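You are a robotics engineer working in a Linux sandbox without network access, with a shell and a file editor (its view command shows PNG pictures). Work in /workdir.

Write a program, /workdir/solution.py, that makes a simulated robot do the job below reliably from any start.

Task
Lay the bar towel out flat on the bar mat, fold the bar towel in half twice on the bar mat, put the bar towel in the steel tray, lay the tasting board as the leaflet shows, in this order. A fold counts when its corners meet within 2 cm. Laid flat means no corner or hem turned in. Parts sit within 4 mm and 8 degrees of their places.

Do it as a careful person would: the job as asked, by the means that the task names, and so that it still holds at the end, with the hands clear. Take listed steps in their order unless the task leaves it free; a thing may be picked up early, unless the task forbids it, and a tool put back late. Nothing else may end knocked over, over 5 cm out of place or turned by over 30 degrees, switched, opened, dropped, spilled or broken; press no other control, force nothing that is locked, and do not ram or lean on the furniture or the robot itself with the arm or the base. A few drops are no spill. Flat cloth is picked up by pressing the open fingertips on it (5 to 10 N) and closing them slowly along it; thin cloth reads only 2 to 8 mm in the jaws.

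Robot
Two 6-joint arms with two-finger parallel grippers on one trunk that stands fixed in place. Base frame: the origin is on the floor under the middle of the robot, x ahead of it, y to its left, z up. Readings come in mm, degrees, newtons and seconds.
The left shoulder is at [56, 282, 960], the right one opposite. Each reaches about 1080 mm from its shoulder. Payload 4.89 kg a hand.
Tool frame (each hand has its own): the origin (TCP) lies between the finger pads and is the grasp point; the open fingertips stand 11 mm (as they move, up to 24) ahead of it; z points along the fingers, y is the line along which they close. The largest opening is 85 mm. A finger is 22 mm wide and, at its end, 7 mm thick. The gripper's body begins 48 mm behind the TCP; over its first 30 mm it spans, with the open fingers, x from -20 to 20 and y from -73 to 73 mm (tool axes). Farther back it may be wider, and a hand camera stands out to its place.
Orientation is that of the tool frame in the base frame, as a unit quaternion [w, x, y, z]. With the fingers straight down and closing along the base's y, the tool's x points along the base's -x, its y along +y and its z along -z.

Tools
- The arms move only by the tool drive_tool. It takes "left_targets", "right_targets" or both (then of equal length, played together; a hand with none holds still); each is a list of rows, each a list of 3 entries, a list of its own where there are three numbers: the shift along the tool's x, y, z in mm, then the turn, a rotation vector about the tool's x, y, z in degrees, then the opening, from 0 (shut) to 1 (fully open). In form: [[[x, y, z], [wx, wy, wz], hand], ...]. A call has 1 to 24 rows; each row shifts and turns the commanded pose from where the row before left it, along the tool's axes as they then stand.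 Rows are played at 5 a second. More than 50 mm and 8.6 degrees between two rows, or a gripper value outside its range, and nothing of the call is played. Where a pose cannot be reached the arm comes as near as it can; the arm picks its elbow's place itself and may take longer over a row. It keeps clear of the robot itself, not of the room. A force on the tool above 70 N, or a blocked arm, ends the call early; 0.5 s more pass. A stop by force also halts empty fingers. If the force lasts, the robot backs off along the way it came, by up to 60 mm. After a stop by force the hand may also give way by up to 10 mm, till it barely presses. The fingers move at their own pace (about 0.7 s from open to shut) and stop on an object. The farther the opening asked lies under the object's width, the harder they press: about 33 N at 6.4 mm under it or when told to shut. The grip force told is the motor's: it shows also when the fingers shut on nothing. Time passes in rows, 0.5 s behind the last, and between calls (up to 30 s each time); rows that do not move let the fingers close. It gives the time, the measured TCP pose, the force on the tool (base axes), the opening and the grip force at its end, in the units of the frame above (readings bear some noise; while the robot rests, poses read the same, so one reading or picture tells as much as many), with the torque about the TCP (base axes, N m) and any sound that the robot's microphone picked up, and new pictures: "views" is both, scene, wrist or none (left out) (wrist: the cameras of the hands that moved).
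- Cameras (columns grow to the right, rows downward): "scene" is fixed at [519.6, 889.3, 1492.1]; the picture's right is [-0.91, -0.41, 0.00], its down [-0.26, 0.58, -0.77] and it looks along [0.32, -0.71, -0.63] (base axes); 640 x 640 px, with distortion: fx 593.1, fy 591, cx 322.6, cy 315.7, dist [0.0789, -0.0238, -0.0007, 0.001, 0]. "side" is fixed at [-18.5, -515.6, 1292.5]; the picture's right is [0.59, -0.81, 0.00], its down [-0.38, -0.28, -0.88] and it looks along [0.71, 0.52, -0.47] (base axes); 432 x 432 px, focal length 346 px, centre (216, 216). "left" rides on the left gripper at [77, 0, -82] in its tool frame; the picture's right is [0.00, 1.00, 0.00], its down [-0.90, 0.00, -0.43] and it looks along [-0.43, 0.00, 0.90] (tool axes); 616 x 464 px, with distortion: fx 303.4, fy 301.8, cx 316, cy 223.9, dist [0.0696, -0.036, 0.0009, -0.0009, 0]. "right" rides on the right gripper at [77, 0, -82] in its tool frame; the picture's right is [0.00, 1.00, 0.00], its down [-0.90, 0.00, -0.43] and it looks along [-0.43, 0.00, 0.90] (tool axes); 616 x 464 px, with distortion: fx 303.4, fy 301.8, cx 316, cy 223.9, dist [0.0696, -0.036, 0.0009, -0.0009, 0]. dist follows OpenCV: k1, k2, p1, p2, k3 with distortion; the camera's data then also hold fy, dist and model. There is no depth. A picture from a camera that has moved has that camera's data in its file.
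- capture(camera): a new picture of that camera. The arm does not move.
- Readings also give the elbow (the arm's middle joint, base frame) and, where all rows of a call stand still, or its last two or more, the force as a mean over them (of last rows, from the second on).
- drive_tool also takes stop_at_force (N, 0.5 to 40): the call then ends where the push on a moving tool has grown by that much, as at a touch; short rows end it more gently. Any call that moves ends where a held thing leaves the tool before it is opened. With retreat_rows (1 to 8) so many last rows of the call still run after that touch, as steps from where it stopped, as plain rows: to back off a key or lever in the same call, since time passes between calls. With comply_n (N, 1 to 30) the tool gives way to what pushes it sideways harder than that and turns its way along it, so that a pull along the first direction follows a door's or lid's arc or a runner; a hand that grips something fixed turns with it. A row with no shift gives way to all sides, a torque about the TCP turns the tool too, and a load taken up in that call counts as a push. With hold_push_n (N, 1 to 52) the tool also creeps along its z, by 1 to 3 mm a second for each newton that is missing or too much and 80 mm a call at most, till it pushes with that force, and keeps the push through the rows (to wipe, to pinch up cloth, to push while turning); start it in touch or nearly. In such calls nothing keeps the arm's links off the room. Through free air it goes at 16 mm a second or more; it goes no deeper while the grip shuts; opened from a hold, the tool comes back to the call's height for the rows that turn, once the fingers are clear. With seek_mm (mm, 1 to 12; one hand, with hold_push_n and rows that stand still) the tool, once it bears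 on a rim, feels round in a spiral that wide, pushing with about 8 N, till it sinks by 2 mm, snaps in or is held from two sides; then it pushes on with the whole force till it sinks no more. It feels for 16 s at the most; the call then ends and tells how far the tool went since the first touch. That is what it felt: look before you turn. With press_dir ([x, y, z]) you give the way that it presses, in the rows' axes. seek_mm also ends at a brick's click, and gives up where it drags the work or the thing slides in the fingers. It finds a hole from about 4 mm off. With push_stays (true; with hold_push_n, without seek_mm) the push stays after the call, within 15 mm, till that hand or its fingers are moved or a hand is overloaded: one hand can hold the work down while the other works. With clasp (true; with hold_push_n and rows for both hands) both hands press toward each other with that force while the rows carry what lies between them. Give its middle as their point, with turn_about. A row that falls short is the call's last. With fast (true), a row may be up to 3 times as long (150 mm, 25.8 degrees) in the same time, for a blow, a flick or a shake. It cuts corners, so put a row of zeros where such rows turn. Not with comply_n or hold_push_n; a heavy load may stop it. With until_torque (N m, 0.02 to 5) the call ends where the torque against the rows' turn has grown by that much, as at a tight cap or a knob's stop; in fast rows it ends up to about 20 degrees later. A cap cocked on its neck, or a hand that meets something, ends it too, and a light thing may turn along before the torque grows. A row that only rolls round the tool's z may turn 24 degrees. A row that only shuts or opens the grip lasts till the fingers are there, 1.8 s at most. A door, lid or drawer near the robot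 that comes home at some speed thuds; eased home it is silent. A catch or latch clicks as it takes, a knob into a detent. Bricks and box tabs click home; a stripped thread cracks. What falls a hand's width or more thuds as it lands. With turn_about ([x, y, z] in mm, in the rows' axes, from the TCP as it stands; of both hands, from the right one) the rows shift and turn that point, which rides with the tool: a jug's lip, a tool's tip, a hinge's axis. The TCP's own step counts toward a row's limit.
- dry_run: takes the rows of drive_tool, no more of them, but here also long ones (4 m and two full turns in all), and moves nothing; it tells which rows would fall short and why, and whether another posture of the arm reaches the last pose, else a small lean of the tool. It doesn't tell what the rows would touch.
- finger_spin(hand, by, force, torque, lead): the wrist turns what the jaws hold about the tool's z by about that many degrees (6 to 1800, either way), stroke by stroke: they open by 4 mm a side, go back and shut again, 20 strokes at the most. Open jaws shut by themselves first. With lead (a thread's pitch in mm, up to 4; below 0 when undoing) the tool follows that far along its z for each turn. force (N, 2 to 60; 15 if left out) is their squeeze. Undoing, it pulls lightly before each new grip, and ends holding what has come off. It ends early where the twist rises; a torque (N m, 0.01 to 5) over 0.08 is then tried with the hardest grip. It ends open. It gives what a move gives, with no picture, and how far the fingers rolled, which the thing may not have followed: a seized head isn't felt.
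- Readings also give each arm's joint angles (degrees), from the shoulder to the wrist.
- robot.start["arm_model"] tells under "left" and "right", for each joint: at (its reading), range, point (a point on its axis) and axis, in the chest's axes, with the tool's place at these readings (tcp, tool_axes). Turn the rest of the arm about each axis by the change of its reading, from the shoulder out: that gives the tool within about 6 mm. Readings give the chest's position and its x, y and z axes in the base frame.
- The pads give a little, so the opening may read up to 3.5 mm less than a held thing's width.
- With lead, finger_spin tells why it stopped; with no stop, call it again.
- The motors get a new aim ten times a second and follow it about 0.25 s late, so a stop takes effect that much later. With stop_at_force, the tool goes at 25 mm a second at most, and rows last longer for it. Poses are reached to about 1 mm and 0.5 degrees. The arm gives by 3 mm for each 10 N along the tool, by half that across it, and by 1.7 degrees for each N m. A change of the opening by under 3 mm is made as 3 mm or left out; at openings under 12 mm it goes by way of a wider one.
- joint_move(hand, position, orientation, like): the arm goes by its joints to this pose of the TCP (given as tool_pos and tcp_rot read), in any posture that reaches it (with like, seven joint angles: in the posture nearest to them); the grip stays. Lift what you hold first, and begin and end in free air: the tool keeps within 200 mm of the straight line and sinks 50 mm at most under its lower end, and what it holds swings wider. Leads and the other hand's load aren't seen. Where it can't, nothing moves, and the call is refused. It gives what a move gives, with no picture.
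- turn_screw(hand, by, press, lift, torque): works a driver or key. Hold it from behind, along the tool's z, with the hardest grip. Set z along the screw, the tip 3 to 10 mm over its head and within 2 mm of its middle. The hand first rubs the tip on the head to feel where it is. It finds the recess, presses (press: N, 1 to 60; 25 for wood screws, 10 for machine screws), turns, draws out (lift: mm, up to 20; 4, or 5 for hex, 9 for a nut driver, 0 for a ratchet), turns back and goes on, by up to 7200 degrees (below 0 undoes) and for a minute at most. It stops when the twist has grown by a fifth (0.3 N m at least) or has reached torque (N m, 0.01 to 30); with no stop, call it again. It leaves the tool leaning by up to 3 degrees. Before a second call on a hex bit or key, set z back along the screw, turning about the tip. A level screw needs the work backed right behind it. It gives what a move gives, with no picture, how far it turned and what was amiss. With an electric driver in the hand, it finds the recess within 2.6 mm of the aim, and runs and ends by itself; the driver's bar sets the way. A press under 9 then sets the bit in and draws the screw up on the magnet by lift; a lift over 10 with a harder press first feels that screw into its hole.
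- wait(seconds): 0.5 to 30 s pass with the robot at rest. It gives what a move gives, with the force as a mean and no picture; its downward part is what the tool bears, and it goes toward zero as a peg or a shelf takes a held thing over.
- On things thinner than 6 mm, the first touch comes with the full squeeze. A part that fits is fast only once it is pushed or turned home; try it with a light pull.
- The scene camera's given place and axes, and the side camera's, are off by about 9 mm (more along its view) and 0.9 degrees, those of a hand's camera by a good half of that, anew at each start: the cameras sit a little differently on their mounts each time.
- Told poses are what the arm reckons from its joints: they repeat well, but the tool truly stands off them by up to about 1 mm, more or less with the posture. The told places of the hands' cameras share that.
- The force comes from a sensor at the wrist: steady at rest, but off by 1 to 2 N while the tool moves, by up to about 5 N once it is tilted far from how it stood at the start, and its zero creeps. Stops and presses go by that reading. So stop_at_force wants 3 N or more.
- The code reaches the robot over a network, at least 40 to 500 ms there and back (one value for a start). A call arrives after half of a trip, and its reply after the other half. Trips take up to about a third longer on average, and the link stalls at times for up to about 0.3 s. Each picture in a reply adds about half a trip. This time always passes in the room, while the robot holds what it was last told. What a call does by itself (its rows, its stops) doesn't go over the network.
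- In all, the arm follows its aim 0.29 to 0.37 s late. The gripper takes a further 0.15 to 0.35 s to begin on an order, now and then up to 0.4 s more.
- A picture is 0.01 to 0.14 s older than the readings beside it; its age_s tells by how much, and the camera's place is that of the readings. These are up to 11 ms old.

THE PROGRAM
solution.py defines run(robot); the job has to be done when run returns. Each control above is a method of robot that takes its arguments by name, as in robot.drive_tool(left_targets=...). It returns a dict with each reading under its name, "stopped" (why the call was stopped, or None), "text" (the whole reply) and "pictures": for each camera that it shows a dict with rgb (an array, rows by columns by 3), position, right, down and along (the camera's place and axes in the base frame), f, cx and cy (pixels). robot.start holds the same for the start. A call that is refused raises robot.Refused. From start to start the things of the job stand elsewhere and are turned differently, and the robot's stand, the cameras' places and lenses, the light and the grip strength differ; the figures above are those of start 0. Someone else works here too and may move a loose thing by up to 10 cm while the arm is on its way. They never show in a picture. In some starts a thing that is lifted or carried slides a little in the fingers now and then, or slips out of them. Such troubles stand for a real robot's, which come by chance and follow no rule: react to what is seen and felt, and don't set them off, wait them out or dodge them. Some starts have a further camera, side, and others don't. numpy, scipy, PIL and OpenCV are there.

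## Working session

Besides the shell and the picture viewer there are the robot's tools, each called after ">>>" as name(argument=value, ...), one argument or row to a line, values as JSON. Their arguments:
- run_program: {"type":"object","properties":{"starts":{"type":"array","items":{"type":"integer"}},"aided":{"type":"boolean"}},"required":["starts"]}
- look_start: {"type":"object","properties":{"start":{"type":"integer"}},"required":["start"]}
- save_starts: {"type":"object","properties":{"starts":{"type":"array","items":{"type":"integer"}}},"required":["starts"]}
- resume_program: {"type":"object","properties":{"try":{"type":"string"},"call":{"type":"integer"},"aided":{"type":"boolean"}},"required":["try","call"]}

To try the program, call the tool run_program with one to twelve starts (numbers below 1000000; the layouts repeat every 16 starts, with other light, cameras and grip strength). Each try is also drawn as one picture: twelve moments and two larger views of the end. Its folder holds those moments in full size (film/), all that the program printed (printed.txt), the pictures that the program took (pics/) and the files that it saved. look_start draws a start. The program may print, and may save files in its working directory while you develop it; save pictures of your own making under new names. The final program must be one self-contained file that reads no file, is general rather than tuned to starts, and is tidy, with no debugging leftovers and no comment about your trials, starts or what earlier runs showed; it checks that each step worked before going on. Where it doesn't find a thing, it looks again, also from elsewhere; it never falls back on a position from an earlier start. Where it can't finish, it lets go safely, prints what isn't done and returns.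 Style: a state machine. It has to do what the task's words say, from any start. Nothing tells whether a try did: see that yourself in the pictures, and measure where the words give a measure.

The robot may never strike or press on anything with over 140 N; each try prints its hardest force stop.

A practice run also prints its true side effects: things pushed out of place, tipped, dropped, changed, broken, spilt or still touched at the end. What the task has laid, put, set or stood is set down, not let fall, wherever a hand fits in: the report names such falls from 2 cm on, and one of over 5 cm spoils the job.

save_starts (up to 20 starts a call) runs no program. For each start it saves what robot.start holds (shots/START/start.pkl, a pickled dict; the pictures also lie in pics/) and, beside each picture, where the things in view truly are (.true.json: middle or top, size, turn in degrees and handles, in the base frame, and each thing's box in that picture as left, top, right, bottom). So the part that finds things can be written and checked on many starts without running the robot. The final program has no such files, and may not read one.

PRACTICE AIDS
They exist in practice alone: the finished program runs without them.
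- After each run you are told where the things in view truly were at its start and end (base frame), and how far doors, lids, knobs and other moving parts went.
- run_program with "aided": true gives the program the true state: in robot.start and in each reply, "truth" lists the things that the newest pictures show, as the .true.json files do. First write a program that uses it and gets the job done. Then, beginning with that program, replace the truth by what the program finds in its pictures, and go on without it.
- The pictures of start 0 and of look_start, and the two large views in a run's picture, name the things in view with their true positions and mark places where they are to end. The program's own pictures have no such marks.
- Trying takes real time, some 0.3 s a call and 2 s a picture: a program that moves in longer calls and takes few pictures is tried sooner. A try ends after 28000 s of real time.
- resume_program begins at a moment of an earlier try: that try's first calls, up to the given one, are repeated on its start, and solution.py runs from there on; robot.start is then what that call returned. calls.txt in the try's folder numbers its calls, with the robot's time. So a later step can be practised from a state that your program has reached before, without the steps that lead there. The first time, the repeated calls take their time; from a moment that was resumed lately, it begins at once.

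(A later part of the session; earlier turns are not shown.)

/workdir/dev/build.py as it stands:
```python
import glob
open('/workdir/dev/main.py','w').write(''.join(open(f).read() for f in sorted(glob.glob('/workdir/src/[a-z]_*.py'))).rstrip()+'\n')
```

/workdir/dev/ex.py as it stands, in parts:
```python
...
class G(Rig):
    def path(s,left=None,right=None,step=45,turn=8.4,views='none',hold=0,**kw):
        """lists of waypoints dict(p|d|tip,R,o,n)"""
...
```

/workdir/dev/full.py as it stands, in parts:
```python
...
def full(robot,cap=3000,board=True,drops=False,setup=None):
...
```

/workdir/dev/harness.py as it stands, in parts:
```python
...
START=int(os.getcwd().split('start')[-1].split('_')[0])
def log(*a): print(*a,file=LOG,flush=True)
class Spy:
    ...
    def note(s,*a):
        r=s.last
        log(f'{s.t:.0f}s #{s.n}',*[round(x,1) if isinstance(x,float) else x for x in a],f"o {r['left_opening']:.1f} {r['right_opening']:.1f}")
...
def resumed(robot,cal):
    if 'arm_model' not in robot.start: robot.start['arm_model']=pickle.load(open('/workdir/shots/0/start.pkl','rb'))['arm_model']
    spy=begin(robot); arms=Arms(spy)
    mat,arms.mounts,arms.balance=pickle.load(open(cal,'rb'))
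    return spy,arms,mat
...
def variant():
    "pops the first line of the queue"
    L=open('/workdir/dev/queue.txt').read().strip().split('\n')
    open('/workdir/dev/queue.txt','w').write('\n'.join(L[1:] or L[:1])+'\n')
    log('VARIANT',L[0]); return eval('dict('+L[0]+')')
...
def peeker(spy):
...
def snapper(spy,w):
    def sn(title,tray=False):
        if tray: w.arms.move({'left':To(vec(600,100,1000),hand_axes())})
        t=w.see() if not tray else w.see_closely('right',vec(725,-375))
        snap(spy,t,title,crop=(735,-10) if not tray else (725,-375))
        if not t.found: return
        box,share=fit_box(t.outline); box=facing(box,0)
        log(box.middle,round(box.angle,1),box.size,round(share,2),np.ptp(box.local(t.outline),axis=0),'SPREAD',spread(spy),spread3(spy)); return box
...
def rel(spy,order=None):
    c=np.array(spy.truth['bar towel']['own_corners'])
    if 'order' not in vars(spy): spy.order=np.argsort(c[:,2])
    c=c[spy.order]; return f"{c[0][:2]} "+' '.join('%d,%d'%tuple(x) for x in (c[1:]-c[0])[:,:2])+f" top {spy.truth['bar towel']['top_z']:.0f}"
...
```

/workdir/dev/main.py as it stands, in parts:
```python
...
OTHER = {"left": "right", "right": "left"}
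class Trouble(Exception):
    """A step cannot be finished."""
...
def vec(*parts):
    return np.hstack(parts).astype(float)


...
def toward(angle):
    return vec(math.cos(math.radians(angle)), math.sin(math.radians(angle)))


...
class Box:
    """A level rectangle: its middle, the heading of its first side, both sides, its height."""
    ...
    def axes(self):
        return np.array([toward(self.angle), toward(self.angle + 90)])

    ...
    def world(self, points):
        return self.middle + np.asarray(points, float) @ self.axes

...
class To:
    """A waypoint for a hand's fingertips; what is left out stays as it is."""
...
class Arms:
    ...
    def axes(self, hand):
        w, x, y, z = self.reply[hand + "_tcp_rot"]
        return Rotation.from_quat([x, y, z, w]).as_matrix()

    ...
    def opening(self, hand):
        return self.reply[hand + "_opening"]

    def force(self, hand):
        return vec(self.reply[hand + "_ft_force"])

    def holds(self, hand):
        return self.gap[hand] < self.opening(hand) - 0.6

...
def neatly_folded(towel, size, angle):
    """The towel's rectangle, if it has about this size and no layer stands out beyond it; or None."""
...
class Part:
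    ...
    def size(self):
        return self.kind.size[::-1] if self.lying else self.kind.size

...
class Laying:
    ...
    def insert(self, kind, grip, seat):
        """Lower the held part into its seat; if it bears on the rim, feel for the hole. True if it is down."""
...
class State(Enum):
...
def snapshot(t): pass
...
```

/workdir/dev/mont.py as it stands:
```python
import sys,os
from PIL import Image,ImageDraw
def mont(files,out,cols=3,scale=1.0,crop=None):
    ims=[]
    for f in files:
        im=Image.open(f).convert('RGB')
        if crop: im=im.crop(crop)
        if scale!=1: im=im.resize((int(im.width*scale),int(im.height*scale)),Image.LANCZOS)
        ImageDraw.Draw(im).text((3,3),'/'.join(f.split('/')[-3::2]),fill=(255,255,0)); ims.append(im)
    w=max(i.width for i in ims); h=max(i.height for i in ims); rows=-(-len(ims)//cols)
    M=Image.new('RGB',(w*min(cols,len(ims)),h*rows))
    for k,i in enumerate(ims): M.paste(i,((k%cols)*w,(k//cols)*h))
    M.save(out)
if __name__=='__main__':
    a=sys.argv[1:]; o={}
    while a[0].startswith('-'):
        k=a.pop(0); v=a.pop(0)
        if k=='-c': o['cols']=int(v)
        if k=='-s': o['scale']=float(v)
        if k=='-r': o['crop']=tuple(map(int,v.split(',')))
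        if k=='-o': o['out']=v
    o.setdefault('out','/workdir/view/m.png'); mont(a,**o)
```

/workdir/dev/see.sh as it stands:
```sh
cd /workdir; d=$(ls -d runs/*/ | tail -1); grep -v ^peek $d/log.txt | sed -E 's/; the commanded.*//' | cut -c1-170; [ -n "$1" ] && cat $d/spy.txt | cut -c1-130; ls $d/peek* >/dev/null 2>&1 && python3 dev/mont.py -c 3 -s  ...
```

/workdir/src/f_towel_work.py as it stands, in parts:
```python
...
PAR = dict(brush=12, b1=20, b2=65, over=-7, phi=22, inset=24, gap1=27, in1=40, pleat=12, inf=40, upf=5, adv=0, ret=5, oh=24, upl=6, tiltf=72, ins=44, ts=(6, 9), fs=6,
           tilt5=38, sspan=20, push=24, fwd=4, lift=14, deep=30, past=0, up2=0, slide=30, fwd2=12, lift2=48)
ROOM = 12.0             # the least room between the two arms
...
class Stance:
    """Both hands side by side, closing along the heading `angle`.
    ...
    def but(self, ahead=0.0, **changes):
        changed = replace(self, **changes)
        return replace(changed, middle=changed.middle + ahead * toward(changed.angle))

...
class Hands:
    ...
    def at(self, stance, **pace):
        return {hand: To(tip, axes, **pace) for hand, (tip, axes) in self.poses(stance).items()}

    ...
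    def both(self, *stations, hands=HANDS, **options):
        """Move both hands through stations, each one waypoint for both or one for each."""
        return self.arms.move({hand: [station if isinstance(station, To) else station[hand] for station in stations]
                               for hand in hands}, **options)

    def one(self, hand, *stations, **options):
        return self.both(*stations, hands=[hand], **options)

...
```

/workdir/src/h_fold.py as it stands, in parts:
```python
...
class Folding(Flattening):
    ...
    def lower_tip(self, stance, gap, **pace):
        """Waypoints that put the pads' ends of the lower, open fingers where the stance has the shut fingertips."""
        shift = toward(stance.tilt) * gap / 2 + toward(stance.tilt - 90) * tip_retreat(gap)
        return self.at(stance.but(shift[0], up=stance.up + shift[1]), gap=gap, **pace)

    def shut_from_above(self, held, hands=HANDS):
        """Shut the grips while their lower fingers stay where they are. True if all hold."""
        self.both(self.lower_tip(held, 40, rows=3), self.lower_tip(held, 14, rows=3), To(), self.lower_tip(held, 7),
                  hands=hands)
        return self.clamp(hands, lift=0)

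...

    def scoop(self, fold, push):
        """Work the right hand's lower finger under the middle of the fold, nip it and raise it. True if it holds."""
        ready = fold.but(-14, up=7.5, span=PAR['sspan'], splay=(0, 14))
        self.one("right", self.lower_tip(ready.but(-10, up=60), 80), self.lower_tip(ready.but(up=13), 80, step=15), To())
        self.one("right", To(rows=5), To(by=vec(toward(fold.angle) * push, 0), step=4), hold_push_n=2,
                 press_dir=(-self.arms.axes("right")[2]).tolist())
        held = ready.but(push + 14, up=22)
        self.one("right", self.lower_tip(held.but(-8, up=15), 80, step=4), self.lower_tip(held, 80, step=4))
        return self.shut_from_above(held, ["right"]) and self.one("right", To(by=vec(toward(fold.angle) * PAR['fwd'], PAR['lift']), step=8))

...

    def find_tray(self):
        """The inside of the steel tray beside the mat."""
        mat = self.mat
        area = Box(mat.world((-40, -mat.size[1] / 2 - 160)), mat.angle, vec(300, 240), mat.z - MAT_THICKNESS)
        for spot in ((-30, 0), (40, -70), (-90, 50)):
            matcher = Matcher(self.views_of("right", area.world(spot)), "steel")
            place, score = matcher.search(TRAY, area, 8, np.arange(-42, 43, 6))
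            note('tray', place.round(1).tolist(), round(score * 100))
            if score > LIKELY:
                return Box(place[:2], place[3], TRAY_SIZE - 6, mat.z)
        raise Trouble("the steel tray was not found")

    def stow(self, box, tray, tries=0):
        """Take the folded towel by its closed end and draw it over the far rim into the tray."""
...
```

```bash
cd /workdir; cp -r src old/src_$(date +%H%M); python3 - <<'E'
import re
s=open('src/h_fold.py').read()
a=s.index('    def scoop('); b=s.index('    def find_tray(')
new='''    def scoop(self, hand, fold):
        """Work a lower finger under the middle of the fold, nip the fold and raise it. True if it holds."""
        arms = self.arms
        ready = fold.but(-14, up=13, span=PAR['sspan'], splay=(14, 14), tilt=PAR['stilt'])
        self.one(hand, self.lower_tip(ready.but(-10, up=60), 80), self.lower_tip(ready, 80, step=15), To(rows=2))
        self.one(hand, To(rows=6), To(by=vec(toward(fold.angle) * PAR['push'], 0), step=4),
                 hold_push_n=max(arms.force(hand)[2] + 3, 1), press_dir=(-arms.axes(hand)[2]).tolist())
        held = ready.but(PAR['push'] + PAR['sadv'], up=PAR['sup'])
        self.one(hand, self.lower_tip(held.but(-PAR['sadv'] / 2, up=(8 + held.up) / 2), 80, step=4), self.lower_tip(held, 80, step=4))
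        if not self.shut_from_above(held, [hand]):
            return False
        note('nip')
        return self.one(hand, self.at(fold.but(PAR['fwd'], up=PAR['lift'], span=ready.span, splay=ready.splay), step=8))

    def take_under(self, hand, held, slide):
        """Slide a lower finger under the raised fold, then outward along it, and shut that grip. True if it holds."""
        low = held.but(up=9)
        beside = low.but(span=held.span - 2 * slide)
        ready = beside.but(-PAR['deep'] - 25)
        ok = self.one(hand, self.lower_tip(ready.but(-20, up=70), 80), self.lower_tip(ready, 80, step=20), To(),
                      self.lower_tip(beside, 80, step=10), self.lower_tip(low, 80, step=10),
                      self.lower_tip(held, 80, step=6), To())
        snapshot(None)
        ok = ok and self.shut_from_above(held, [hand])
        note('under', hand)
        return ok

    def take_fold(self, box, tries):
        """Take all layers by their faces at the closed near end; gives the stance, or None."""
        fold = Stance(box.world((-box.size[0] / 2, 0)), box.angle, box.size[1] - PAR['ins'], splay=(7, 7), tilt=58)
        held = fold.but(PAR['deep'], up=9)
        lifter = PAR['lifter']
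        other = OTHER[lifter]
        self.flip = held.flip
        self.one(other, self.at(held.but(-110, up=120, span=held.span + 60)))
        if not (self.scoop(lifter, fold) and self.take_under(other, held.but(up=PAR['up1']), PAR['slide1'])):
            return None
        self.one(lifter, To(by=(0, 0, -PAR['down']), step=10), To(gap=40, by=(0, 0, 5), rows=3), To(rows=3),
                 To(by=vec(-55 * toward(held.angle), 0), step=12))
        snapshot(None)
        self.both({other: self.at(held.but(PAR['fwd2'], up=PAR['lift2']), step=10)[other],
                   lifter: self.at(held.but(-80, up=130, tilt=30, span=held.span + 30))[lifter]})
        return held.but(up=PAR['up2']) if self.take_under(lifter, held.but(up=PAR['up2']), PAR['slide']) else None

'''
open('src/h_fold.py','w').write(s[:a]+new+s[b:])
s=open('src/f_towel_work.py').read()
s=s.replace("push=24, fwd=4, lift=14, deep=30, past=0, up2=0, slide=30,","push=24, fwd=34, lift=54, deep=30, up1=18, up2=9, slide=30, slide1=12, lifter='right', stilt=58, sadv=14, sup=22, down=15,")
open('src/f_towel_work.py','w').write(s)
E
python3 dev/build.py
cat > solution.py <<'E'
import sys
sys.path.insert(0,'/workdir/dev')
from harness import *
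def run(robot):
    spy,arms,mat=resumed(robot,'/workdir/runs/045_start124/cal.pkl')
    w=Folding(arms,mat); w.table_edge=-210.
    PAR.update(variant())
    pk=peeker(spy); sn=snapper(spy,w)
    def peek(t=None): pk(); log('  ',spy.n,rel(spy),arms.opening('left'),arms.opening('right'))
    box=sn('fold2'); log(rel(spy))
    main.snapshot=peek; log(w.stow(box,Box(mat.world((-30,-10)),0,vec(184,234),mat.z))); sn('mat'); log(rel(spy))
E
cat > dev/queue.txt <<'E'
lifter='right'
lifter='left',stilt=42,sadv=2,sup=9,push=26
E
```

```text
(no output)
```

>>> resume_program(
  try="045_start124",
  call=81,
  aided=true,
)

```text
start 124: the program ran to its end; ended at 327 s after 31 calls; force stops 0; side effects: none; picture: runs/059_start124/film.png
truly, at the start (base frame, mm): bar towel middle [945.0, -341.0, 761.0], its own corners [[885.0, -362.0, 741.0], [950.0, -431.0, 759.0], [985.0, -422.0, 744.0], [872.0, -274.0, 741.0]], 20% lying open; bar mat top [800.0, -10.0, 744.0], turned -90.0 degrees; towel tray top [725.0, -375.0, 744.0], turned -90.0 degrees; yellow taster glass middle [892.0, 340.0, 776.0], turned -98.0 degrees; yellow name block middle [812.0, 401.0, 756.0], turned -74.0 degrees; red taster glass middle [899.0, 512.0, 776.0], turned -95.0 degrees; red name block middle [799.0, 268.0, 756.0], turned -97.0 degrees; black taster glass middle [901.0, 228.0, 776.0], turned -100.0 degrees; black name block middle [821.0, 512.0, 756.0], turned -83.0 degrees; blue taster glass middle [916.0, 428.0, 776.0], turned -101.0 degrees; blue name block middle [801.0, 337.0, 756.0], turned -89.0 degrees; steel tray middle [725.0, -375.0, 751.0], turned -90.0 degrees; tasting board middle [705.0, 370.0, 755.0], turned -90.0 degrees
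truly, at the end (base frame, mm): bar towel middle [774.0, -17.0, 748.0], its own corners [[838.0, 63.0, 746.0], [831.0, 60.0, 746.0], [829.0, 64.0, 745.0], [836.0, 60.0, 751.0]], 26% lying open; bar mat top [800.0, -10.0, 744.0], turned -90.0 degrees; towel tray top [725.0, -375.0, 744.0], turned -90.0 degrees; yellow taster glass middle [892.0, 340.0, 776.0], turned -98.0 degrees; yellow name block middle [812.0, 401.0, 756.0], turned -74.0 degrees; red taster glass middle [899.0, 512.0, 776.0], turned -95.0 degrees; red name block middle [799.0, 268.0, 756.0], turned -97.0 degrees; black taster glass middle [901.0, 228.0, 776.0], turned -100.0 degrees; black name block middle [821.0, 512.0, 756.0], turned -83.0 degrees; blue taster glass middle [916.0, 428.0, 776.0], turned -101.0 degrees; blue name block middle [801.0, 337.0, 756.0], turned -89.0 degrees
```

```bash
cd /workdir; bash dev/see.sh
```

```text
VARIANT lifter='right'
== 0 fold2 t263 #1 real6 (827 63 747) (821 61 747) (823 63 745) (825 61 753) open 0.27 top 765
[764. -18.] -1.6 [128. 167.] 1.0 [131. 169.] SPREAD 6 8
[823.  63.] 4,0 -2,-2 2,-2 top 765
281s #7 grip 21.5 o 84.7 4.2
281s #7 nip o 84.7 4.2
   11 [822.  63.] 5,1 -2,-2 3,-1 top 804 80.2 4.2
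293s #13 grip 21.7 o 6.1 4.2
293s #13 under left o 6.1 4.2
   16 [820.  64.] 7,0 -1,-3 5,-2 top 783 6.1 40.3
   20 [821.  64.] 8,0 0,-3 6,-2 top 810 6.1 80.2
309s #22 grip 22.4 o 6.1 4.6
309s #22 under right o 6.1 4.6
   24 [821.  64.] 8,0 -1,-3 6,-2 top 810 6.1 4.6
   28 [829.  64.] 9,-2 2,-4 7,-4 top 781 6.1 4.6
True
== 1 mat t327 #31 real287 (838 63 746) (831 60 746) (829 64 745) (836 60 751) open 0.26 top 761
[774. -20.] -0.6 [130. 166.] 1.0 [132. 169.] SPREAD 9 10
[829.  64.] 9,-1 2,-4 7,-4 top 761
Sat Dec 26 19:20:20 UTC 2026
```

```bash
cd /workdir; python3 dev/mont.py -c 6 -s 0.66 runs/058_start136/top*.png; grep -E "^==|flat\?|edges|pair|taut|MISS|LOST" runs/058_start136/log.txt | sed -E 's/ o [0-9.]+ [0-9.]+$//; s/^[0-9]+s #[0-9]+ //; s/\([0-9 -]+\) //g' | tr '\n' '|' | sed 's/==/\n==/g' | cut -c1-200
```

```text
== 0  t34 #13 real48 open 0.2 top 805|
== 1  t66 #24 real105 open 0.31 top 791|flat? 0.4 [19. 38. 28. 23.] [101. 288.] -36.1 0.1|edges 0.4 0.1 0.1 0.1 stalls 0|pair [ 819. -155.] [808.  60.] -1|taut 215.2 261.2|
== 2  t99 #34 real189 open 0.51 top 776|edges 0.8 0.8 0.8 0.7 stalls 0|pair [798.  11.] [704.  80.] 1|taut 116.9 118.3|
== 3  t136 #45 real264 open 0.71 top 775|flat? 0.5 [50.  2. 57.  1.] [302. 229.] -40.8 0.1|edges 0.7 0.6 0.3 0.3 stalls 0|pair [675.  83.] [937.  34.] 1|taut 266.6 272.8|
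== 4  t171 #55 real340 open 0.6 top 772|flat? 0.5 [ 3.  8. 25. 70.] [206. 297.] -55.4 0.1|edges 1.2 0.6 0.6 0.4 stalls 1|pair [761.  35.] [ 796. -173.] -1|taut 211.7 233.5|
== 5  t202 #65 real420 open 0.83 top 777|edges 1.6 1.2 0.6 0.5 stalls 0|pair [833.  97.] [632.  82.] 1|taut 201.6 212.5|
== 6  t236 #75 real499 open 0.79 top 777|flat? 0.5 [ 1.  6. 27. 10.] [307. 228.] -23.6 0.1|edges 1.0 0.7 0.7 0.6 stalls 1|pair [949.  61.] [762.  45.] -1|taut 188.3 193.2|
== 7  t273 #85 real589 open 0.77 top 777|flat? 0.8 [2. 2. 5. 6.] [211. 300.] -6.0 0.1|edges 1.1 0.9 0.7 0.4 stalls 2|pair [832.  79.] [648.  77.] 1|taut 184.2 189.7|
== 8  t307 #96 real667 open 0.85 top 768|flat? 0.6 [13.  2. 24. 10.] [315. 235.] -17.6 0.1|
== 9  t319 #100 real686 open 0.95 top 759|flat? 0.7 [ 8.  0. 18.  9.] [331. 253.] -21.4 0.0|edges 2.2 1.0 0.8 0.9 stalls 0|pair [654.  58.] [946.  76.] -1|taut 292.9 301.7|
== 10  t359 #110 real778 open 0.85 top 772|
== 11  t372 #114 real799 open 0.96 top 757|edges 2.0 1.8 1.2 1.8 stalls 1|pair [884. 106.] [676. 132.] 1|taut 209.0 215.4|
== 12  t409 #124 real892 open 0.89 top 769|flat? 0.8 [ 8.  1. 20. 10.] [306. 255.] -15.2 0.0|
== 13  t421 #128 real914 open 0.92 top 761|flat? 0.7 [5. 0. 8. 5.] [315. 255.] -10.9 0.1|edges 2.1 1.0 1.5 0.4 stalls 2|pair [654.  56.] [941.  73.] -1|taut 287.7 290.7|
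== 14  t450 #138 real985 open 0.85 top 773|
== 15  t463 #142 real1007 open 0.96 top 758|edges 2.0 1.8 1.0 1.7 stalls 3|pair [879. 107.] [671. 132.] 1|taut 210.0 211.8|
== 16  t498 #152 real1098 open 0.83 top 771|flat? 0.6 [ 5.  1. 15.  1.] [309. 226.] -11.3 0.1|edges 1.3 0.8 1.0 0.4 stalls 4|pair [695.  65.] [ 713. -114.] -1|taut 179.5 188.1|
== 17  t529 #162 real1178 open 0.79 top 769|flat? 0.9 [4. 1. 3. 2.] [298. 222.] -4.4 0.0|edges 1.2 1.1 0.9 0.2 stalls 5|pair [ 906. -129.] [ 655. -120.] -1|taut 251.7 261.1|
== 18  t568 #173 real1290 open 0.79 top 768|
```

View /workdir/view/m.png

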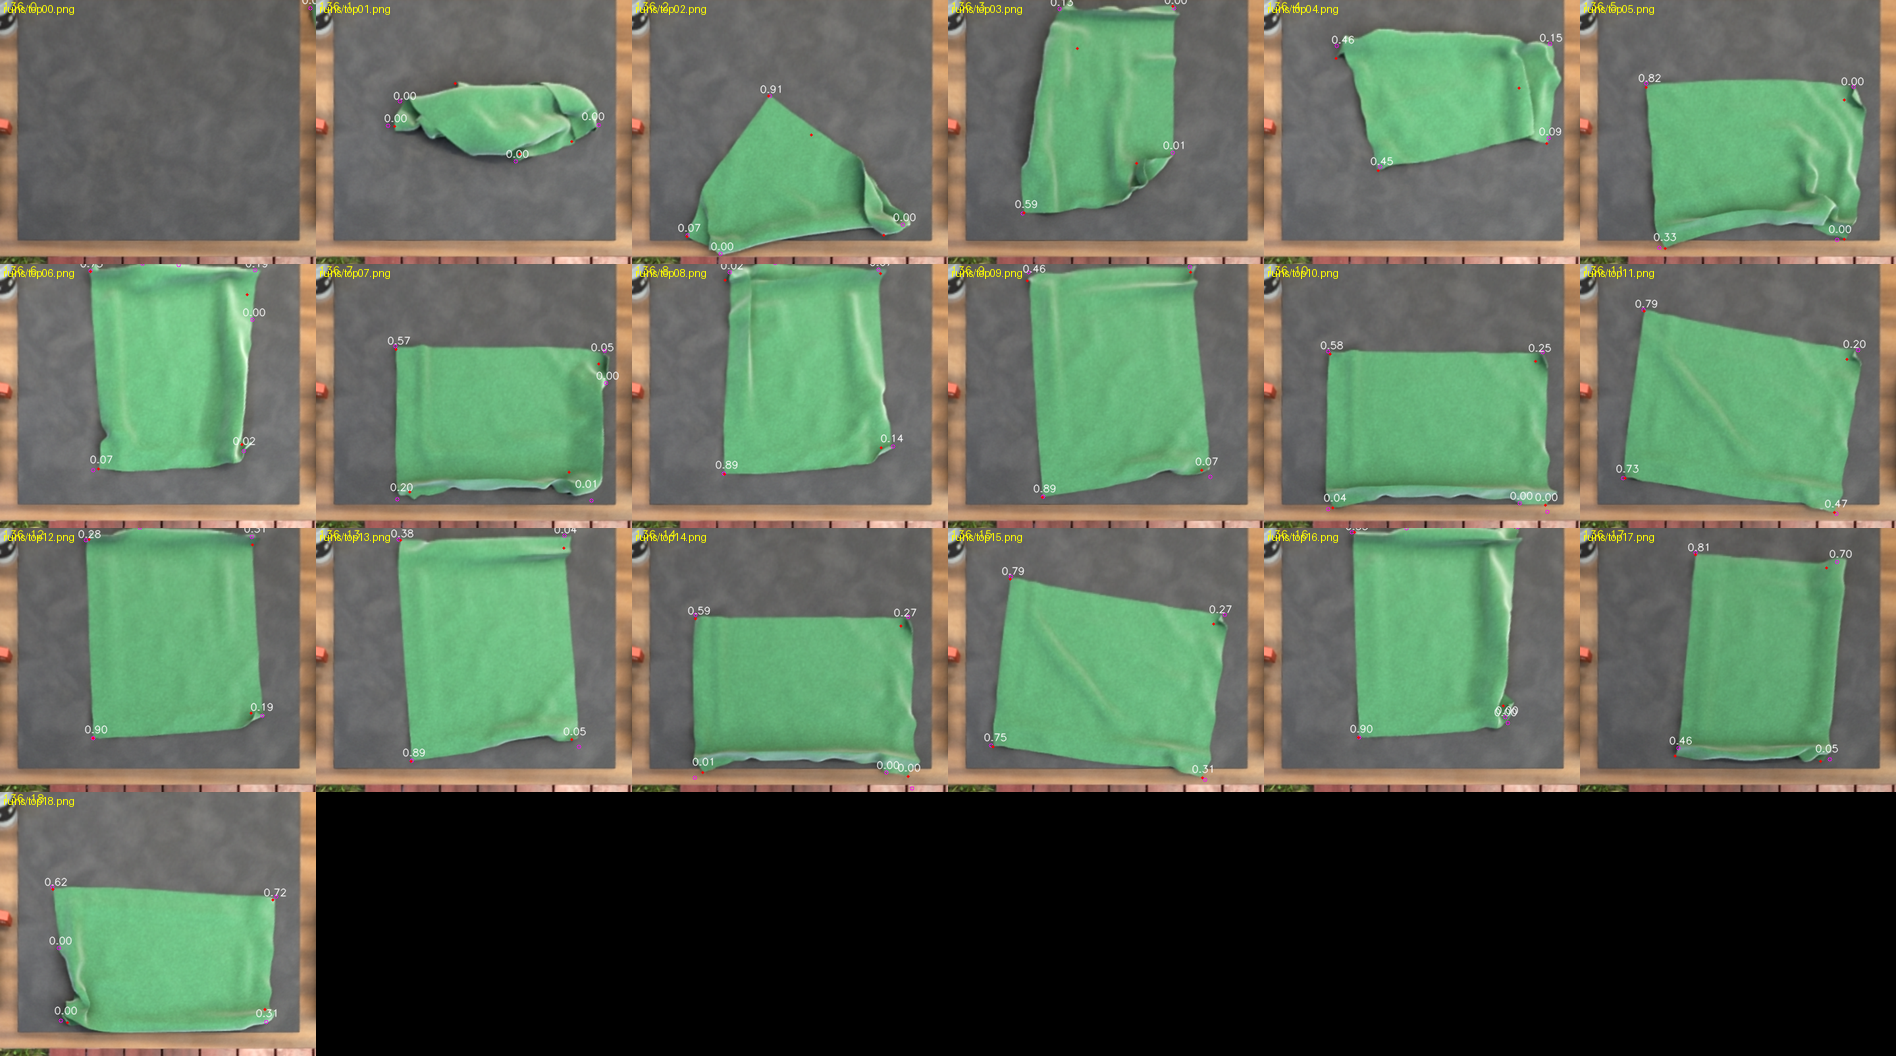

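```bash
cd /workdir; python3 dev/mont.py -c 6 -s 0.66 runs/058_start140/top*.png; grep -E "^==|flat\?|edges|pair|taut|MISS|LOST" runs/058_start140/log.txt | sed -E 's/ o [0-9.]+ [0-9.]+$//; s/^[0-9]+s #[0-9]+ //; s/\([0-9 -]+\) //g' | tr '\n' '|' | sed 's/==/\n==/g' | cut -c1-200
```

```text
== 0  t29 #12 real43 open 0.2 top 805|
== 1  t67 #24 real111 open 0.38 top 789|flat? 0.3 [ 4. 47.  4. 39.] [ 97. 315.] -35.2 0.2|edges 0.4 0.2 0.2 0.1 stalls 0|pair [ 806. -166.] [772.  84.] -1|taut 252.5 322.7|
== 2  t98 #34 real187 open 0.47 top 777|edges 0.7 0.6 0.5 0.5 stalls 0|pair [728.  71.] [ 646. -144.] 1|taut 229.6 266.4|
== 3  t136 #45 real268 open 0.83 top 774|
== 4  t148 #49 real285 open 0.99 top 765|edges 2.2 1.7 1.2 2.3 stalls 0|pair [702.  52.] [906.  89.] -1|taut 207.8 208.8|
== 5  t193 #60 real383 open 0.91 top 770|flat? 0.8 [19.  6.  2.  2.] [305. 255.] -14.8 0.1|
== 6  t204 #64 real398 open 0.94 top 768|flat? 0.8 [22.  5.  2.  1.] [310. 257.] -17.4 0.1|edges 1.5 0.9 0.5 0.2 stalls 1|pair [ 930. -124.] [ 650. -132.] -1|taut 279.9 286.7|
== 7  t240 #75 real478 open 0.88 top 773|flat? 0.7 [ 2.  0.  6. 19.] [228. 331.] -17.7 0.0|
== 8  t253 #79 real496 open 0.97 top 757|edges 2.2 1.9 2.0 0.8 stalls 2|pair [897. 111.] [ 823. -165.] 1|MISS|
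== 9  t276 #85 real537 open 0.93 top 765|flat? 0.9 [ 6.  2.  4. 14.] [238. 335.] -11.4 0.1|edges 2.1 1.0 0.7 0.3 stalls 3|pair [723. 147.] [ 657. -134.] -1|taut 288.0 293.3|
== 10  t316 #96 real629 open 0.85 top 775|
== 11  t328 #100 real648 open 0.96 top 758|edges 2.2 1.9 2.2 0.9 stalls 4|pair [685. 143.] [ 645. -138.] -1|taut 284.4 295.3|
== 12  t364 #111 real730 open 0.86 top 774|flat? 0.8 [ 2.  2.  1. 17.] [217. 334.] -13.3 0.0|
== 13  t376 #115 real747 open 0.93 top 770|edges 2.1 1.9 0.9 0.8 stalls 5|pair [863. 120.] [ 813. -163.] 1|taut 287.2 293.1|
== 14  t411 #126 real835 open 0.85 top 774|flat? 0.8 [ 3.  2.  4. 18.] [228. 336.] -19.1 0.0|
== 15  t423 #130 real859 open 0.98 top 765|flat? 0.8 [1. 1. 1. 9.] [243. 338.] -6.6 0.0|edges 2.1 1.9 1.3 2.5 stalls 6|pair [658.  92.] [871. 106.] 1|taut 213.2 213.1|
== 16  t463 #141 real957 open 0.91 top 771|flat? 0.9 [ 6.  1. 19.  0.] [308. 254.] -14.6 0.1|edges 1.3 0.8 1.2 0.5 stalls 7|pair [689.  75.] [949.  71.] -1|taut 260.1 269.4|
== 17  t501 #152 real1069 open 0.84 top 773|flat? 0.7 [ 4.  2.  3. 17.] [216. 322.] -13.4 0.1|
== 18  t514 #156 real1088 open 0.88 top 772|flat? 0.7 [ 3.  3.  2. 10.] [218. 329.] -8.1 0.1|edges 1.1 0.8 0.7 0.3 stalls 8|pair [ 657. -173.] [677. -36.] -1|taut 139.4 141.2|
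== 19  t551 #166 real1188 open 0.52 top 776|flat? 0.6 [ 9. 22.  2. 14.] [198. 199.] -15.8 0.1|
== 20  t581 #177 real1247 open 0.29 top 794|
```

View /workdir/view/m.png

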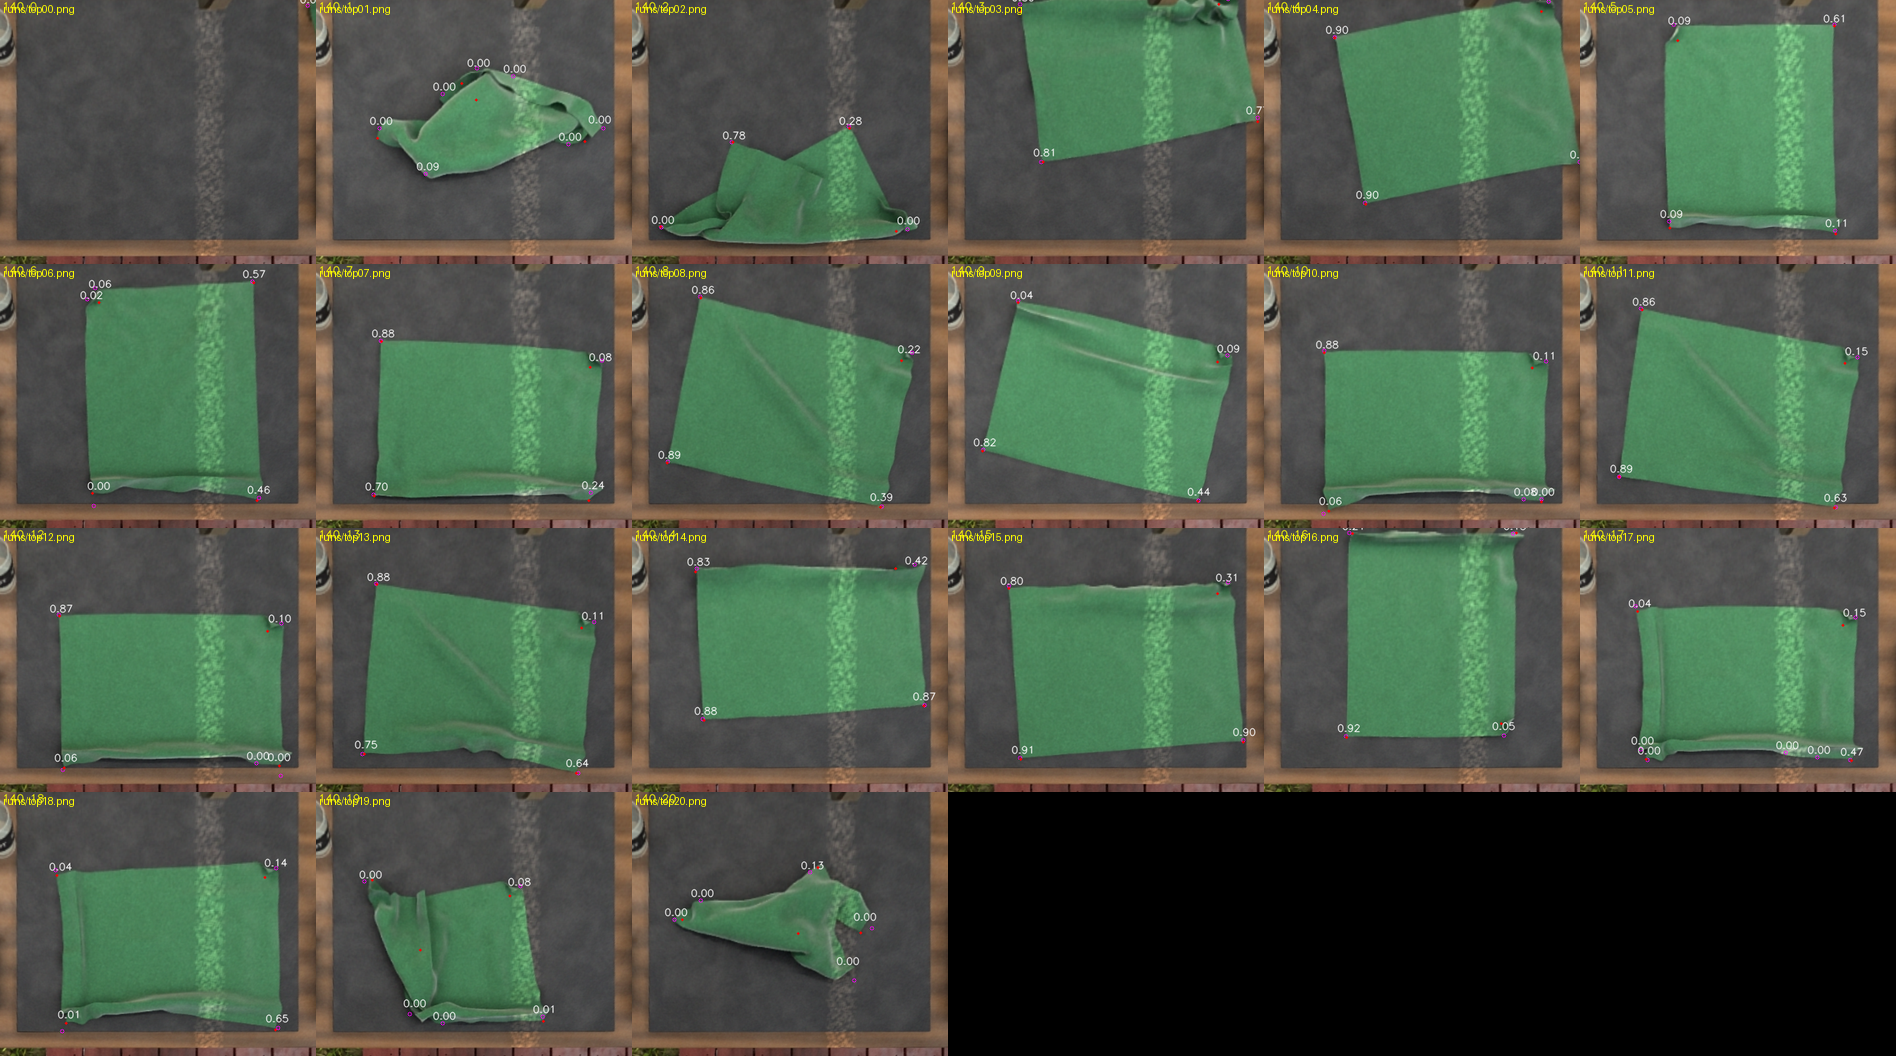

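```bash
cd /workdir; grep -l -i remedy runs/*/solution.py dev/*.py | sed -E 's/_start.*//' | sort -u | tr '\n' ' '; f=$(grep -l -i remedy runs/*/solution.py | tail -1); echo $f; cat $f | head -70; ls dev
```

```text
dev/main.py dev/sum.py runs/031 runs/031_start95/solution.py
import sys
sys.path.insert(0,'/workdir/dev')
from harness import *
def run(robot):
    spy=begin(robot); arms=Arms(spy); rnd=random.Random(START)
    mat=survey(arms)
    pickle.dump((mat,arms.mounts,arms.balance),open('cal.pkl','wb'))
    w=Folding(arms,mat); row=[0]; state=['flat']
    def sn(t,title=''):
        if t is None: t=w.see() if state[0]!='tray' else w.see_closely('right',vec(725,-375))
        snap(spy,t,title,crop=(795,-10) if state[0]!='tray' else (725,-375))
        if state[0]!='flat': log('SPREAD',spread(spy),spread3(spy))
        if time.time()-T0>2400 and state[0]=='flat': raise Trouble('time')
        return t
    def remedy(w,t):
        box,share=fit_box(t.outline); box=facing(box,0)
        gaps=[np.linalg.norm(t.outline-c,axis=1).min() for c in box.corners()]
        if t.area<0.94*TOWEL_SIZE.prod() or max(gaps)<8.5 or max(gaps)>30 or row[0]>=3 or (np.abs(np.sort(box.size)-np.sort(TOWEL_SIZE))>9).any():
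            row[0]=0; return False
        k=int(np.argmax(gaps)); way,side=[(1,1),(-1,1),(-1,-1),(1,-1)][k]; hand='left' if side>0 else 'right'; c=box.corners()[k]
        if row[0]==0:
            for j,(off,yaw) in enumerate((((-70,0),0),((-20,-side*70),side*75))):
                tip=vec(c+off,mat.z+45); ax=arms.leaning(hand,tip,yaw,least=24)
                if ax is None: continue
                arms.move({OTHER[hand]:To(over_mat(mat,-150,-side*300,300),hand_axes(0))})
                v=arms.look({hand:(tip,ax)})[0]; u=v.project(vec(c,mat.z)).astype(int)
                Image.fromarray(np.clip(v.rgb*1.3,0,255).astype(np.uint8)).crop((u[0]-70,u[1]-70,u[0]+70,u[1]+70)).rotate(180).resize((420,420),Image.BICUBIC).save(f'ear{N[0]:02d}_{j}.png')
                arms.move({hand:To(by=(0,0,100))})
        row[0]+=1
        mode=rnd.choice(['press','side','side','diag','diag']); force=8 if mode=='press' else rnd.choice([3,6])
        log('REMEDY',mode,force,'corner',way,side,np.round(gaps))
        ins,dep={'press':(12,10),'side':(55,8),'diag':(50,40)}[mode]
        st=Stance(box.world((way*(box.size[0]/2-dep),0)),box.angle,box.size[1]-2*ins)
        st=w.eased(st,60) or w.eased(st)
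        if not st: return False
        shift=vec(box.axes.T@{'press':(0,0),'side':(0,side*62),'diag':(way*46,side*56)}[mode],0)
        if w.both(w.at(st.but(up=60),gap=0),To(),w.at(st.but(up=5),step=25)):
            w.both(To(rows=3),{hand:To(by=shift,step=8),OTHER[hand]:To()},To(),hold_push_n=force)
        w.rise(); return True
    main.snapshot=sn; main.remedy=remedy
    PAR.update(inset=rnd.choice([13,24])); log(PAR)
    try:
      for attempt in range(3):
        state[0]='flat'; box=w.flatten(); log('FLAT',box); state[0]='f1'
        if not w.fold_first(box): log('FAIL fold1'); continue
        t=sn(None,'fold1'); box,share=fit_box(t.outline); box=facing(box,0); log(box,share,np.ptp(box.local(t.outline),axis=0))
        if not w.fold_second(box): log('FAIL fold2'); continue
        t=sn(None,'fold2'); box,share=fit_box(t.outline); box=facing(box,0); log(box,share,np.ptp(box.local(t.outline),axis=0))
        if spread(spy)>40: continue
        state[0]='tray'; ok=w.stow(box,Box(vec(725,-375),0,vec(184,234),744))
        sn(None,'tray'); log('TRAY',ok); break
    except Trouble as e: log('TROUBLE',e)
__pycache__
base.py
bdata.py
bsum.py
build.py
closes.py
data.py
ex.py
fake.py
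finds.py
folds.py
full.py
harness.py
last.sh
main.py
mont.py
pick.py
queue.txt
scoops.py
see.sh
stages.py
sum.py
t_cal.py
t_col.py
t_pair.py
t_plan.py
t_tow.py
vis.py
xlay.py
```

```bash
cd /workdir; grep -A1 -H REMEDY runs/031_*/log.txt | cut -c1-170 | head -40; ls runs/*/ear*.png 2>/dev/null | wc -l; cat dev/sum.py; for r in 036 040 045 058; do python3 dev/sum.py $r 2>/dev/null | cut -c1-210; done
```

```text
runs/031_start85/log.txt:REMEDY diag 3 corner -1 1 [ 2. 14.  3. 13.]
runs/031_start85/log.txt-== 21  t574 #184 real1932 (893 141 748) (669 163 753) (629 -145 745) (861 -182 751) open 0.9 top 759
--
runs/031_start85/log.txt:REMEDY side 3 corner -1 1 [ 5. 13.  3.  8.]
runs/031_start85/log.txt-== 26  t696 #224 real2341 (918 102 745) (689 132 753) (627 -196 746) (880 -226 751) open 0.96 top 756
runs/031_start85/log.txt:REMEDY side 6 corner 1 -1 [ 9.  5.  0. 10.]
runs/031_start85/log.txt-== 27  t708 #228 real2374 (918 53 745) (705 110 754) (624 -197 745) (861 -276 745) open 0.92 top 761
--
runs/031_start87/log.txt:REMEDY side 3 corner 1 -1 [ 6.  1.  1. 11.]
runs/031_start87/log.txt-   !! 63 left hand out of reach, approached as far as the arm can: row 3 (row 3: joint 3 at its end (1 is at the shoulder); short by 21.0 mm and 
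--
runs/031_start87/log.txt:REMEDY side 6 corner 1 -1 [11.  3.  0. 21.]
runs/031_start87/log.txt-   !! 68 left hand out of reach, approached as far as the arm can: row 3 (row 3: joint 3 at its end (1 is at the shoulder); short by 30.0 mm and 
--
runs/031_start87/log.txt:REMEDY diag 6 corner -1 -1 [1. 0. 9. 2.]
runs/031_start87/log.txt-== 10  t310 #94 real882 (918 -182 745) (912 71 745) (621 58 745) (587 -188 741) open 0.92 top 760
--
runs/031_start90/log.txt:REMEDY press 8 corner 1 -1 [18.  0.  0. 25.]
runs/031_start90/log.txt-== 9  t287 #87 real931 (877 -177 745) (626 -199 745) (647 138 745) (886 107 757) open 0.97 top 759
--
runs/031_start90/log.txt:REMEDY diag 6 corner 1 -1 [20.  0.  0. 26.]
runs/031_start90/log.txt-== 10  t300 #91 real975 (910 -215 746) (668 -234 744) (660 79 745) (894 72 758) open 0.9 top 764
--
runs/031_start90/log.txt:REMEDY side 6 corner -1 1 [2. 9. 2. 4.]
runs/031_start90/log.txt-== 18  t485 #153 real1707 (959 93 745) (939 -160 745) (605 -119 746) (636 122 753) open 0.98 top 754
runs/031_start90/log.txt:REMEDY diag 6 corner -1 -1 [ 6.  3. 10.  3.]
runs/031_start90/log.txt-== 19  t498 #157 real1761 (827 94 745) (810 -158 745) (589 -111 701) (623 110 751) open 0.69 top 769
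--
runs/031_start92/log.txt:REMEDY diag 6 corner -1 1 [1. 9. 6. 3.]
runs/031_start92/log.txt-== 8  t301 #91 real997 (619 -159 750) (860 -145 747) (831 174 745) (579 164 747) open 0.94 top 759
--
runs/031_start94/log.txt:REMEDY press 8 corner 1 1 [10.  1.  9.  1.]
runs/031_start94/log.txt-   !! 72 left hand out of reach, approached as far as the arm can: row 7 (row 7: joint 3 at its end (1 is at the shoulder); short by 3.0 mm and 6
--
runs/031_start94/log.txt:REMEDY side 6 corner 1 1 [10.  1.  9.  0.]
runs/031_start94/log.txt-== 8  t236 #79 real632 (828 -221 769) (698 -172 746) (723 154 745) (804 -27 750) open 0.53 top 781
--
runs/031_start94/log.txt:REMEDY diag 3 corner 1 -1 [ 2.  4.  1. 13.]
runs/031_start94/log.txt-== 19  t558 #174 real2076 (688 -254 753) (930 -236 742) (899 82 749) (662 73 751) open 0.94 top 757
--
19
import sys,glob,re
run=sys.argv[1]
for d in sorted(glob.glob(f'/workdir/runs/{run}_*'),key=lambda d:int(d.split('start')[-1].split('_')[0])):
    out=[]
    for l in open(d+'/log.txt'):
        l=l.strip()
        if l.startswith('=='):
            m=re.search(r'== (\d+) (\w*) t.*open ([\d.]+) top (\d+)',l)
            if m: out.append(f"{m[1]}:{m[2][:2]}" if m[2] else f"{m[1]}={float(m[3])*100:.0f}")
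        elif ' pair ' in l: out.append('>' if ' 1 o' in l else '<')
        elif 'MISS' in l: out.append('MISS')
        elif 'LOST' in l: out.append('LOST')
        elif l.startswith('REMEDY'): out.append('['+' '.join(l.split()[1:3])+']')
        elif l.startswith('SPREAD'): out.append('('+'/'.join(l.split()[1:])+')')
        elif l.startswith('{'): out.append(l.replace("'",'').replace(' ',''))
        elif l.startswith(('TROUBLE','END','Traceback')): out.append(l.split(' Box')[0])
        elif l.startswith('STATE') and l.split()[1] in ('LEAFLET','FIRST_FOLD'): out.append('FLAT' if 'FIRST' in l else 'STOWED')
        elif l.startswith('!!'): out.append('!')
    print(d.split('start')[-1],' '.join(out))
88 0:fo 1:dr 2:dr
88 0:fo ! 1:tr
120 0=20 1=37 < 2=48 > ! ! 3=54 > 4=85 5=100 FLAT 6:FI (7) 7:SE (25/26) 8:ST (32/33) STOWED END 342.4 842
121 0=20 1=38 < 2=53 > 3=73 < 4=82 5=85 < 6=91 7=94 < 8=85 9=100 FLAT 10:FI (4) ! ! 11:SE (12/18) 12:ST (13/16) STOWED END 428.9 1010
122 0=20 1=29 > ! ! 2=59 < 3=64 > ! ! 4=90 5=100 < 6=86 7=100 FLAT 8:FI (4) ! 9:SE (11/13) 10:ST (18/19) STOWED END 425.8 984
123 0=20 1=38 < 2=46 > 3=77 < 4=87 5=92 > ! ! 6=91 7=100 FLAT 8:FI (259) 9=93 > 10=91 11=100 < 12=87 13=100 FLAT 14:FI (5) ! ! 15:SE (22/22) 16:ST (22/23) STOWED END 494.6 1113
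124 0=20 1=35 < 2=49 > 3=54 > 4=87 5=99 FLAT 6:FI (6) 7:SE (6/8) 8:ST (24/24) STOWED END 340.0 813
125 0=20 1=30 > MISS 2=32 < 3=67 > 4=75 < 5=89 6=98 > 7=91 8=100 FLAT 9:FI (257) 10=95 < ! MISS 11=93 < 12=85 13=100 > 14=86 15=100 FLAT 16:FI (9) ! 17:SE (13/14) 18:ST (17/18) STOWED END 583.0 1347
126 0=20 1=35 < 2=50 > ! ! 3=60 > 4=87 5=100 FLAT 6:FI (13) 7:SE (10/13) 8:ST (17/18) STOWED END 314.9 709
127 0=20 1=36 < 2=50 > ! MISS 3=50 > ! ! 4=57 > 5=81 < 6=87 7=89 > 8=85 9=97 > 10=87 11=100 > 12=85 13=97 > 14=86 15=100 FLAT 16:FI (257) 17=94 < 18=90 19=98 < 20=84 21=100 FLAT 22:FI (3) 23:SE (20/20) 24:ST (3
128 0=20 1=34 > 2=64 < 3=71 > 4=75 5=80 < 6=85 7=100 > 8=89 9=99 FLAT 10:FI (5) ! 11:SE (21/21) 12:ST (21/21) STOWED END 424.1 967
129 0=20 1=39 < 2=48 > 3=41 > 4=36 ! LOST 5=35 > 6=31 ! 7=25 < 8=40 > 9=49 < 10=61 < 11=58 > MISS 12=56 > 13=87 14=98 < MISS 15=92 > 16=85 17=97 > 18=84 19=99 > 20=90 21=94 > ! ! 22=88 23=90 > 24=84 25=93 < 26=
130 0=20 1=31 > 2=36 > 3=36 < 4=37 < 5=50 > MISS 6=48 > 7=89 8=100 < ! MISS 9=93 < 10=88 11=92 < 12=86 13=100 FLAT 14:FI (4) ! ! ! 15:SE (12/16) 16:ST (26/26) 17:ST (26/26) 18=27 19=27 < 20=60 > 21=81 22=99 FLA
131 0=20 1=37 < 2=47 > ! ! 3=58 > 4=78 > 5=74 < 6=72 > ! ! 7=83 < 8=81 9=96 < 10=91 11=94 < 12=84 13=96 > 14=86 15=100 < 16=91 17=92 < 18=89 19=100 < 20=91 > 21=88 22=96 > 23=84 24=100 FLAT 25:FI (7) ! ! 26:SE 
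132 0=20 1=32 > ! 2=59 < 3=73 > 4=61 < 5=67 > ! MISS 6=68 > 7=83 8=100 FLAT 9:FI (1) 10:SE (16/21) 11:ST (26/27) STOWED END 453.9 1059
133 0=20 1=37 < 2=47 > 3=72 < 4=66 > ! ! 5=88 < 6=81 > 7=85 < ! 8=88 9=88 > ! ! 10=91 11=100 < 12=86 13=100 FLAT 14:FI (7) ! 15:SE (13/14) 16:ST (11/11) STOWED END 659.8 1397
134 0=20 1=37 < 2=44 > 3=84 4=100 FLAT 5:FI (9) ! 6:SE (6/8) 7:ST (4/6) 8:ST (4/6) 9:ST (4/5) 10=25 > ! ! 11=51 > 12=47 < 13=67 > 14=85 15=100 FLAT 16:FI (3) 17:SE (15/16) 18:ST (24/25) 19:ST (24/25) 20=27 TROU
135 0=20 1=34 > 2=59 < 3=70 > 4=86 5=97 > 6=91 7=100 < 8=85 9=100 FLAT 10:FI (9) ! 11:SE (11/13) 12:ST (9/12) 13:ST (9/10) 14:ST (9/11) 15=24 > ! ! ! 16=23 17=24 TROUBLE time END 639.1 1278
136 0=20 1=31 < 2=51 > ! ! 3=71 > 4=60 < 5=83 > 6=79 < 7=77 > ! ! 8=85 9=95 < 10=85 11=96 > 12=89 13=92 < 14=85 15=96 > 16=83 < 17=79 < 18=79 TROUBLE time END 570.1 1291
137 0=20 1=34 > 2=49 < 3=76 > 4=89 5=99 FLAT 6:FI (5) 7:SE (7/10) 8:ST (34/34) 9:ST (34/34) 10=26 11=29 < 12=27 > ! ! 13=44 < LOST 14=22 TROUBLE time END 525.2 1203
138 0=20 1=32 < 2=44 > 3=55 < 4=81 < 5=82 6=93 > 7=83 8=100 FLAT 9:FI (4) ! 10:SE (6/9) 11:ST (8/10) 12:ST (8/10) 13:ST (12/14) STOWED END 535.0 1167
139 0=20 1=32 > 2=74 3=75 < 4=85 5=100 FLAT 6:FI (6) 7:SE (10/11) ! 8:ST (13/14) STOWED END 341.4 719
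140 0=20 1=38 < 2=47 > 3=83 4=99 < 5=91 6=94 < 7=88 8=97 > MISS 9=93 < 10=85 11=96 < 12=86 13=93 > 14=85 15=98 > 16=91 < 17=84 18=88 < 19=52 20=29 TROUBLE time END 583.5 1249
141 0=20 1=37 < 2=50 > 3=71 < 4=85 > 5=88 6=99 < 7=89 8=94 < 9=85 10=96 > 11=88 12=99 FLAT 13:FI (13) 14:SE (28/29) 15:ST (21/21) STOWED END 568.3 1259
142 0=20 1=37 > 2=82 3=84 < 4=84 5=100 FLAT 6:FI (5) ! 7:SE (7/12) 8:ST (20/21) STOWED END 288.0 581
143 0=20 1=35 < 2=41 > 3=56 < 4=65 > 5=90 6=100 > 7=92 8=100 FLAT 9:FI (5) 10:SE (9/9) 11:ST (8/9) 12:ST (9/10) STOWED END 486.8 1040
```

```bash
cd /workdir; cat > solution.py <<'E'
import sys
sys.path.insert(0,'/workdir/dev')
from full import *
LOW=dict(stilt=42,sadv=2,sup=9,push=26); HIGH=dict(stilt=58,sadv=14,sup=22,push=24)
V=[('Rs',dict(HIGH,lifter='right')),('Ls',dict(HIGH,lifter='left')),('Rf',dict(LOW,lifter='right')),('Lf',dict(LOW,lifter='left'))]
def run(robot):
    PAR.update(gap1=31,pleat=14)
    def setup(job,spy,rnd):
        w=job.cloth; stow=job.stow
        def trials():
            if job.visits[State.STOW]>1: raise Trouble('enough')
            for k in range(4):
                name,v=V[(START+k*(1 if START//4%2 else 3))%4]; PAR.update(v); log('TRIAL',name,rel(spy))
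                if k==3 or time.time()-T0>1400: break
                ok=w.stow(job.towel,Box(w.mat.world((-30,-10)),0,vec(184,234),w.mat.z))
                job.towel=neatly_folded(w.see(10),QUARTERED,w.mat.angle); log('RESULT',ok,rel(spy))
                if not job.towel: raise Trouble('messy')
            nxt=stow(); log('RESULT tray',nxt.name,rel(spy)); raise Trouble('enough')
        job.stow=trials
    full(robot,cap=1100,board=False,setup=setup)
E
```

```text
(no output)
```

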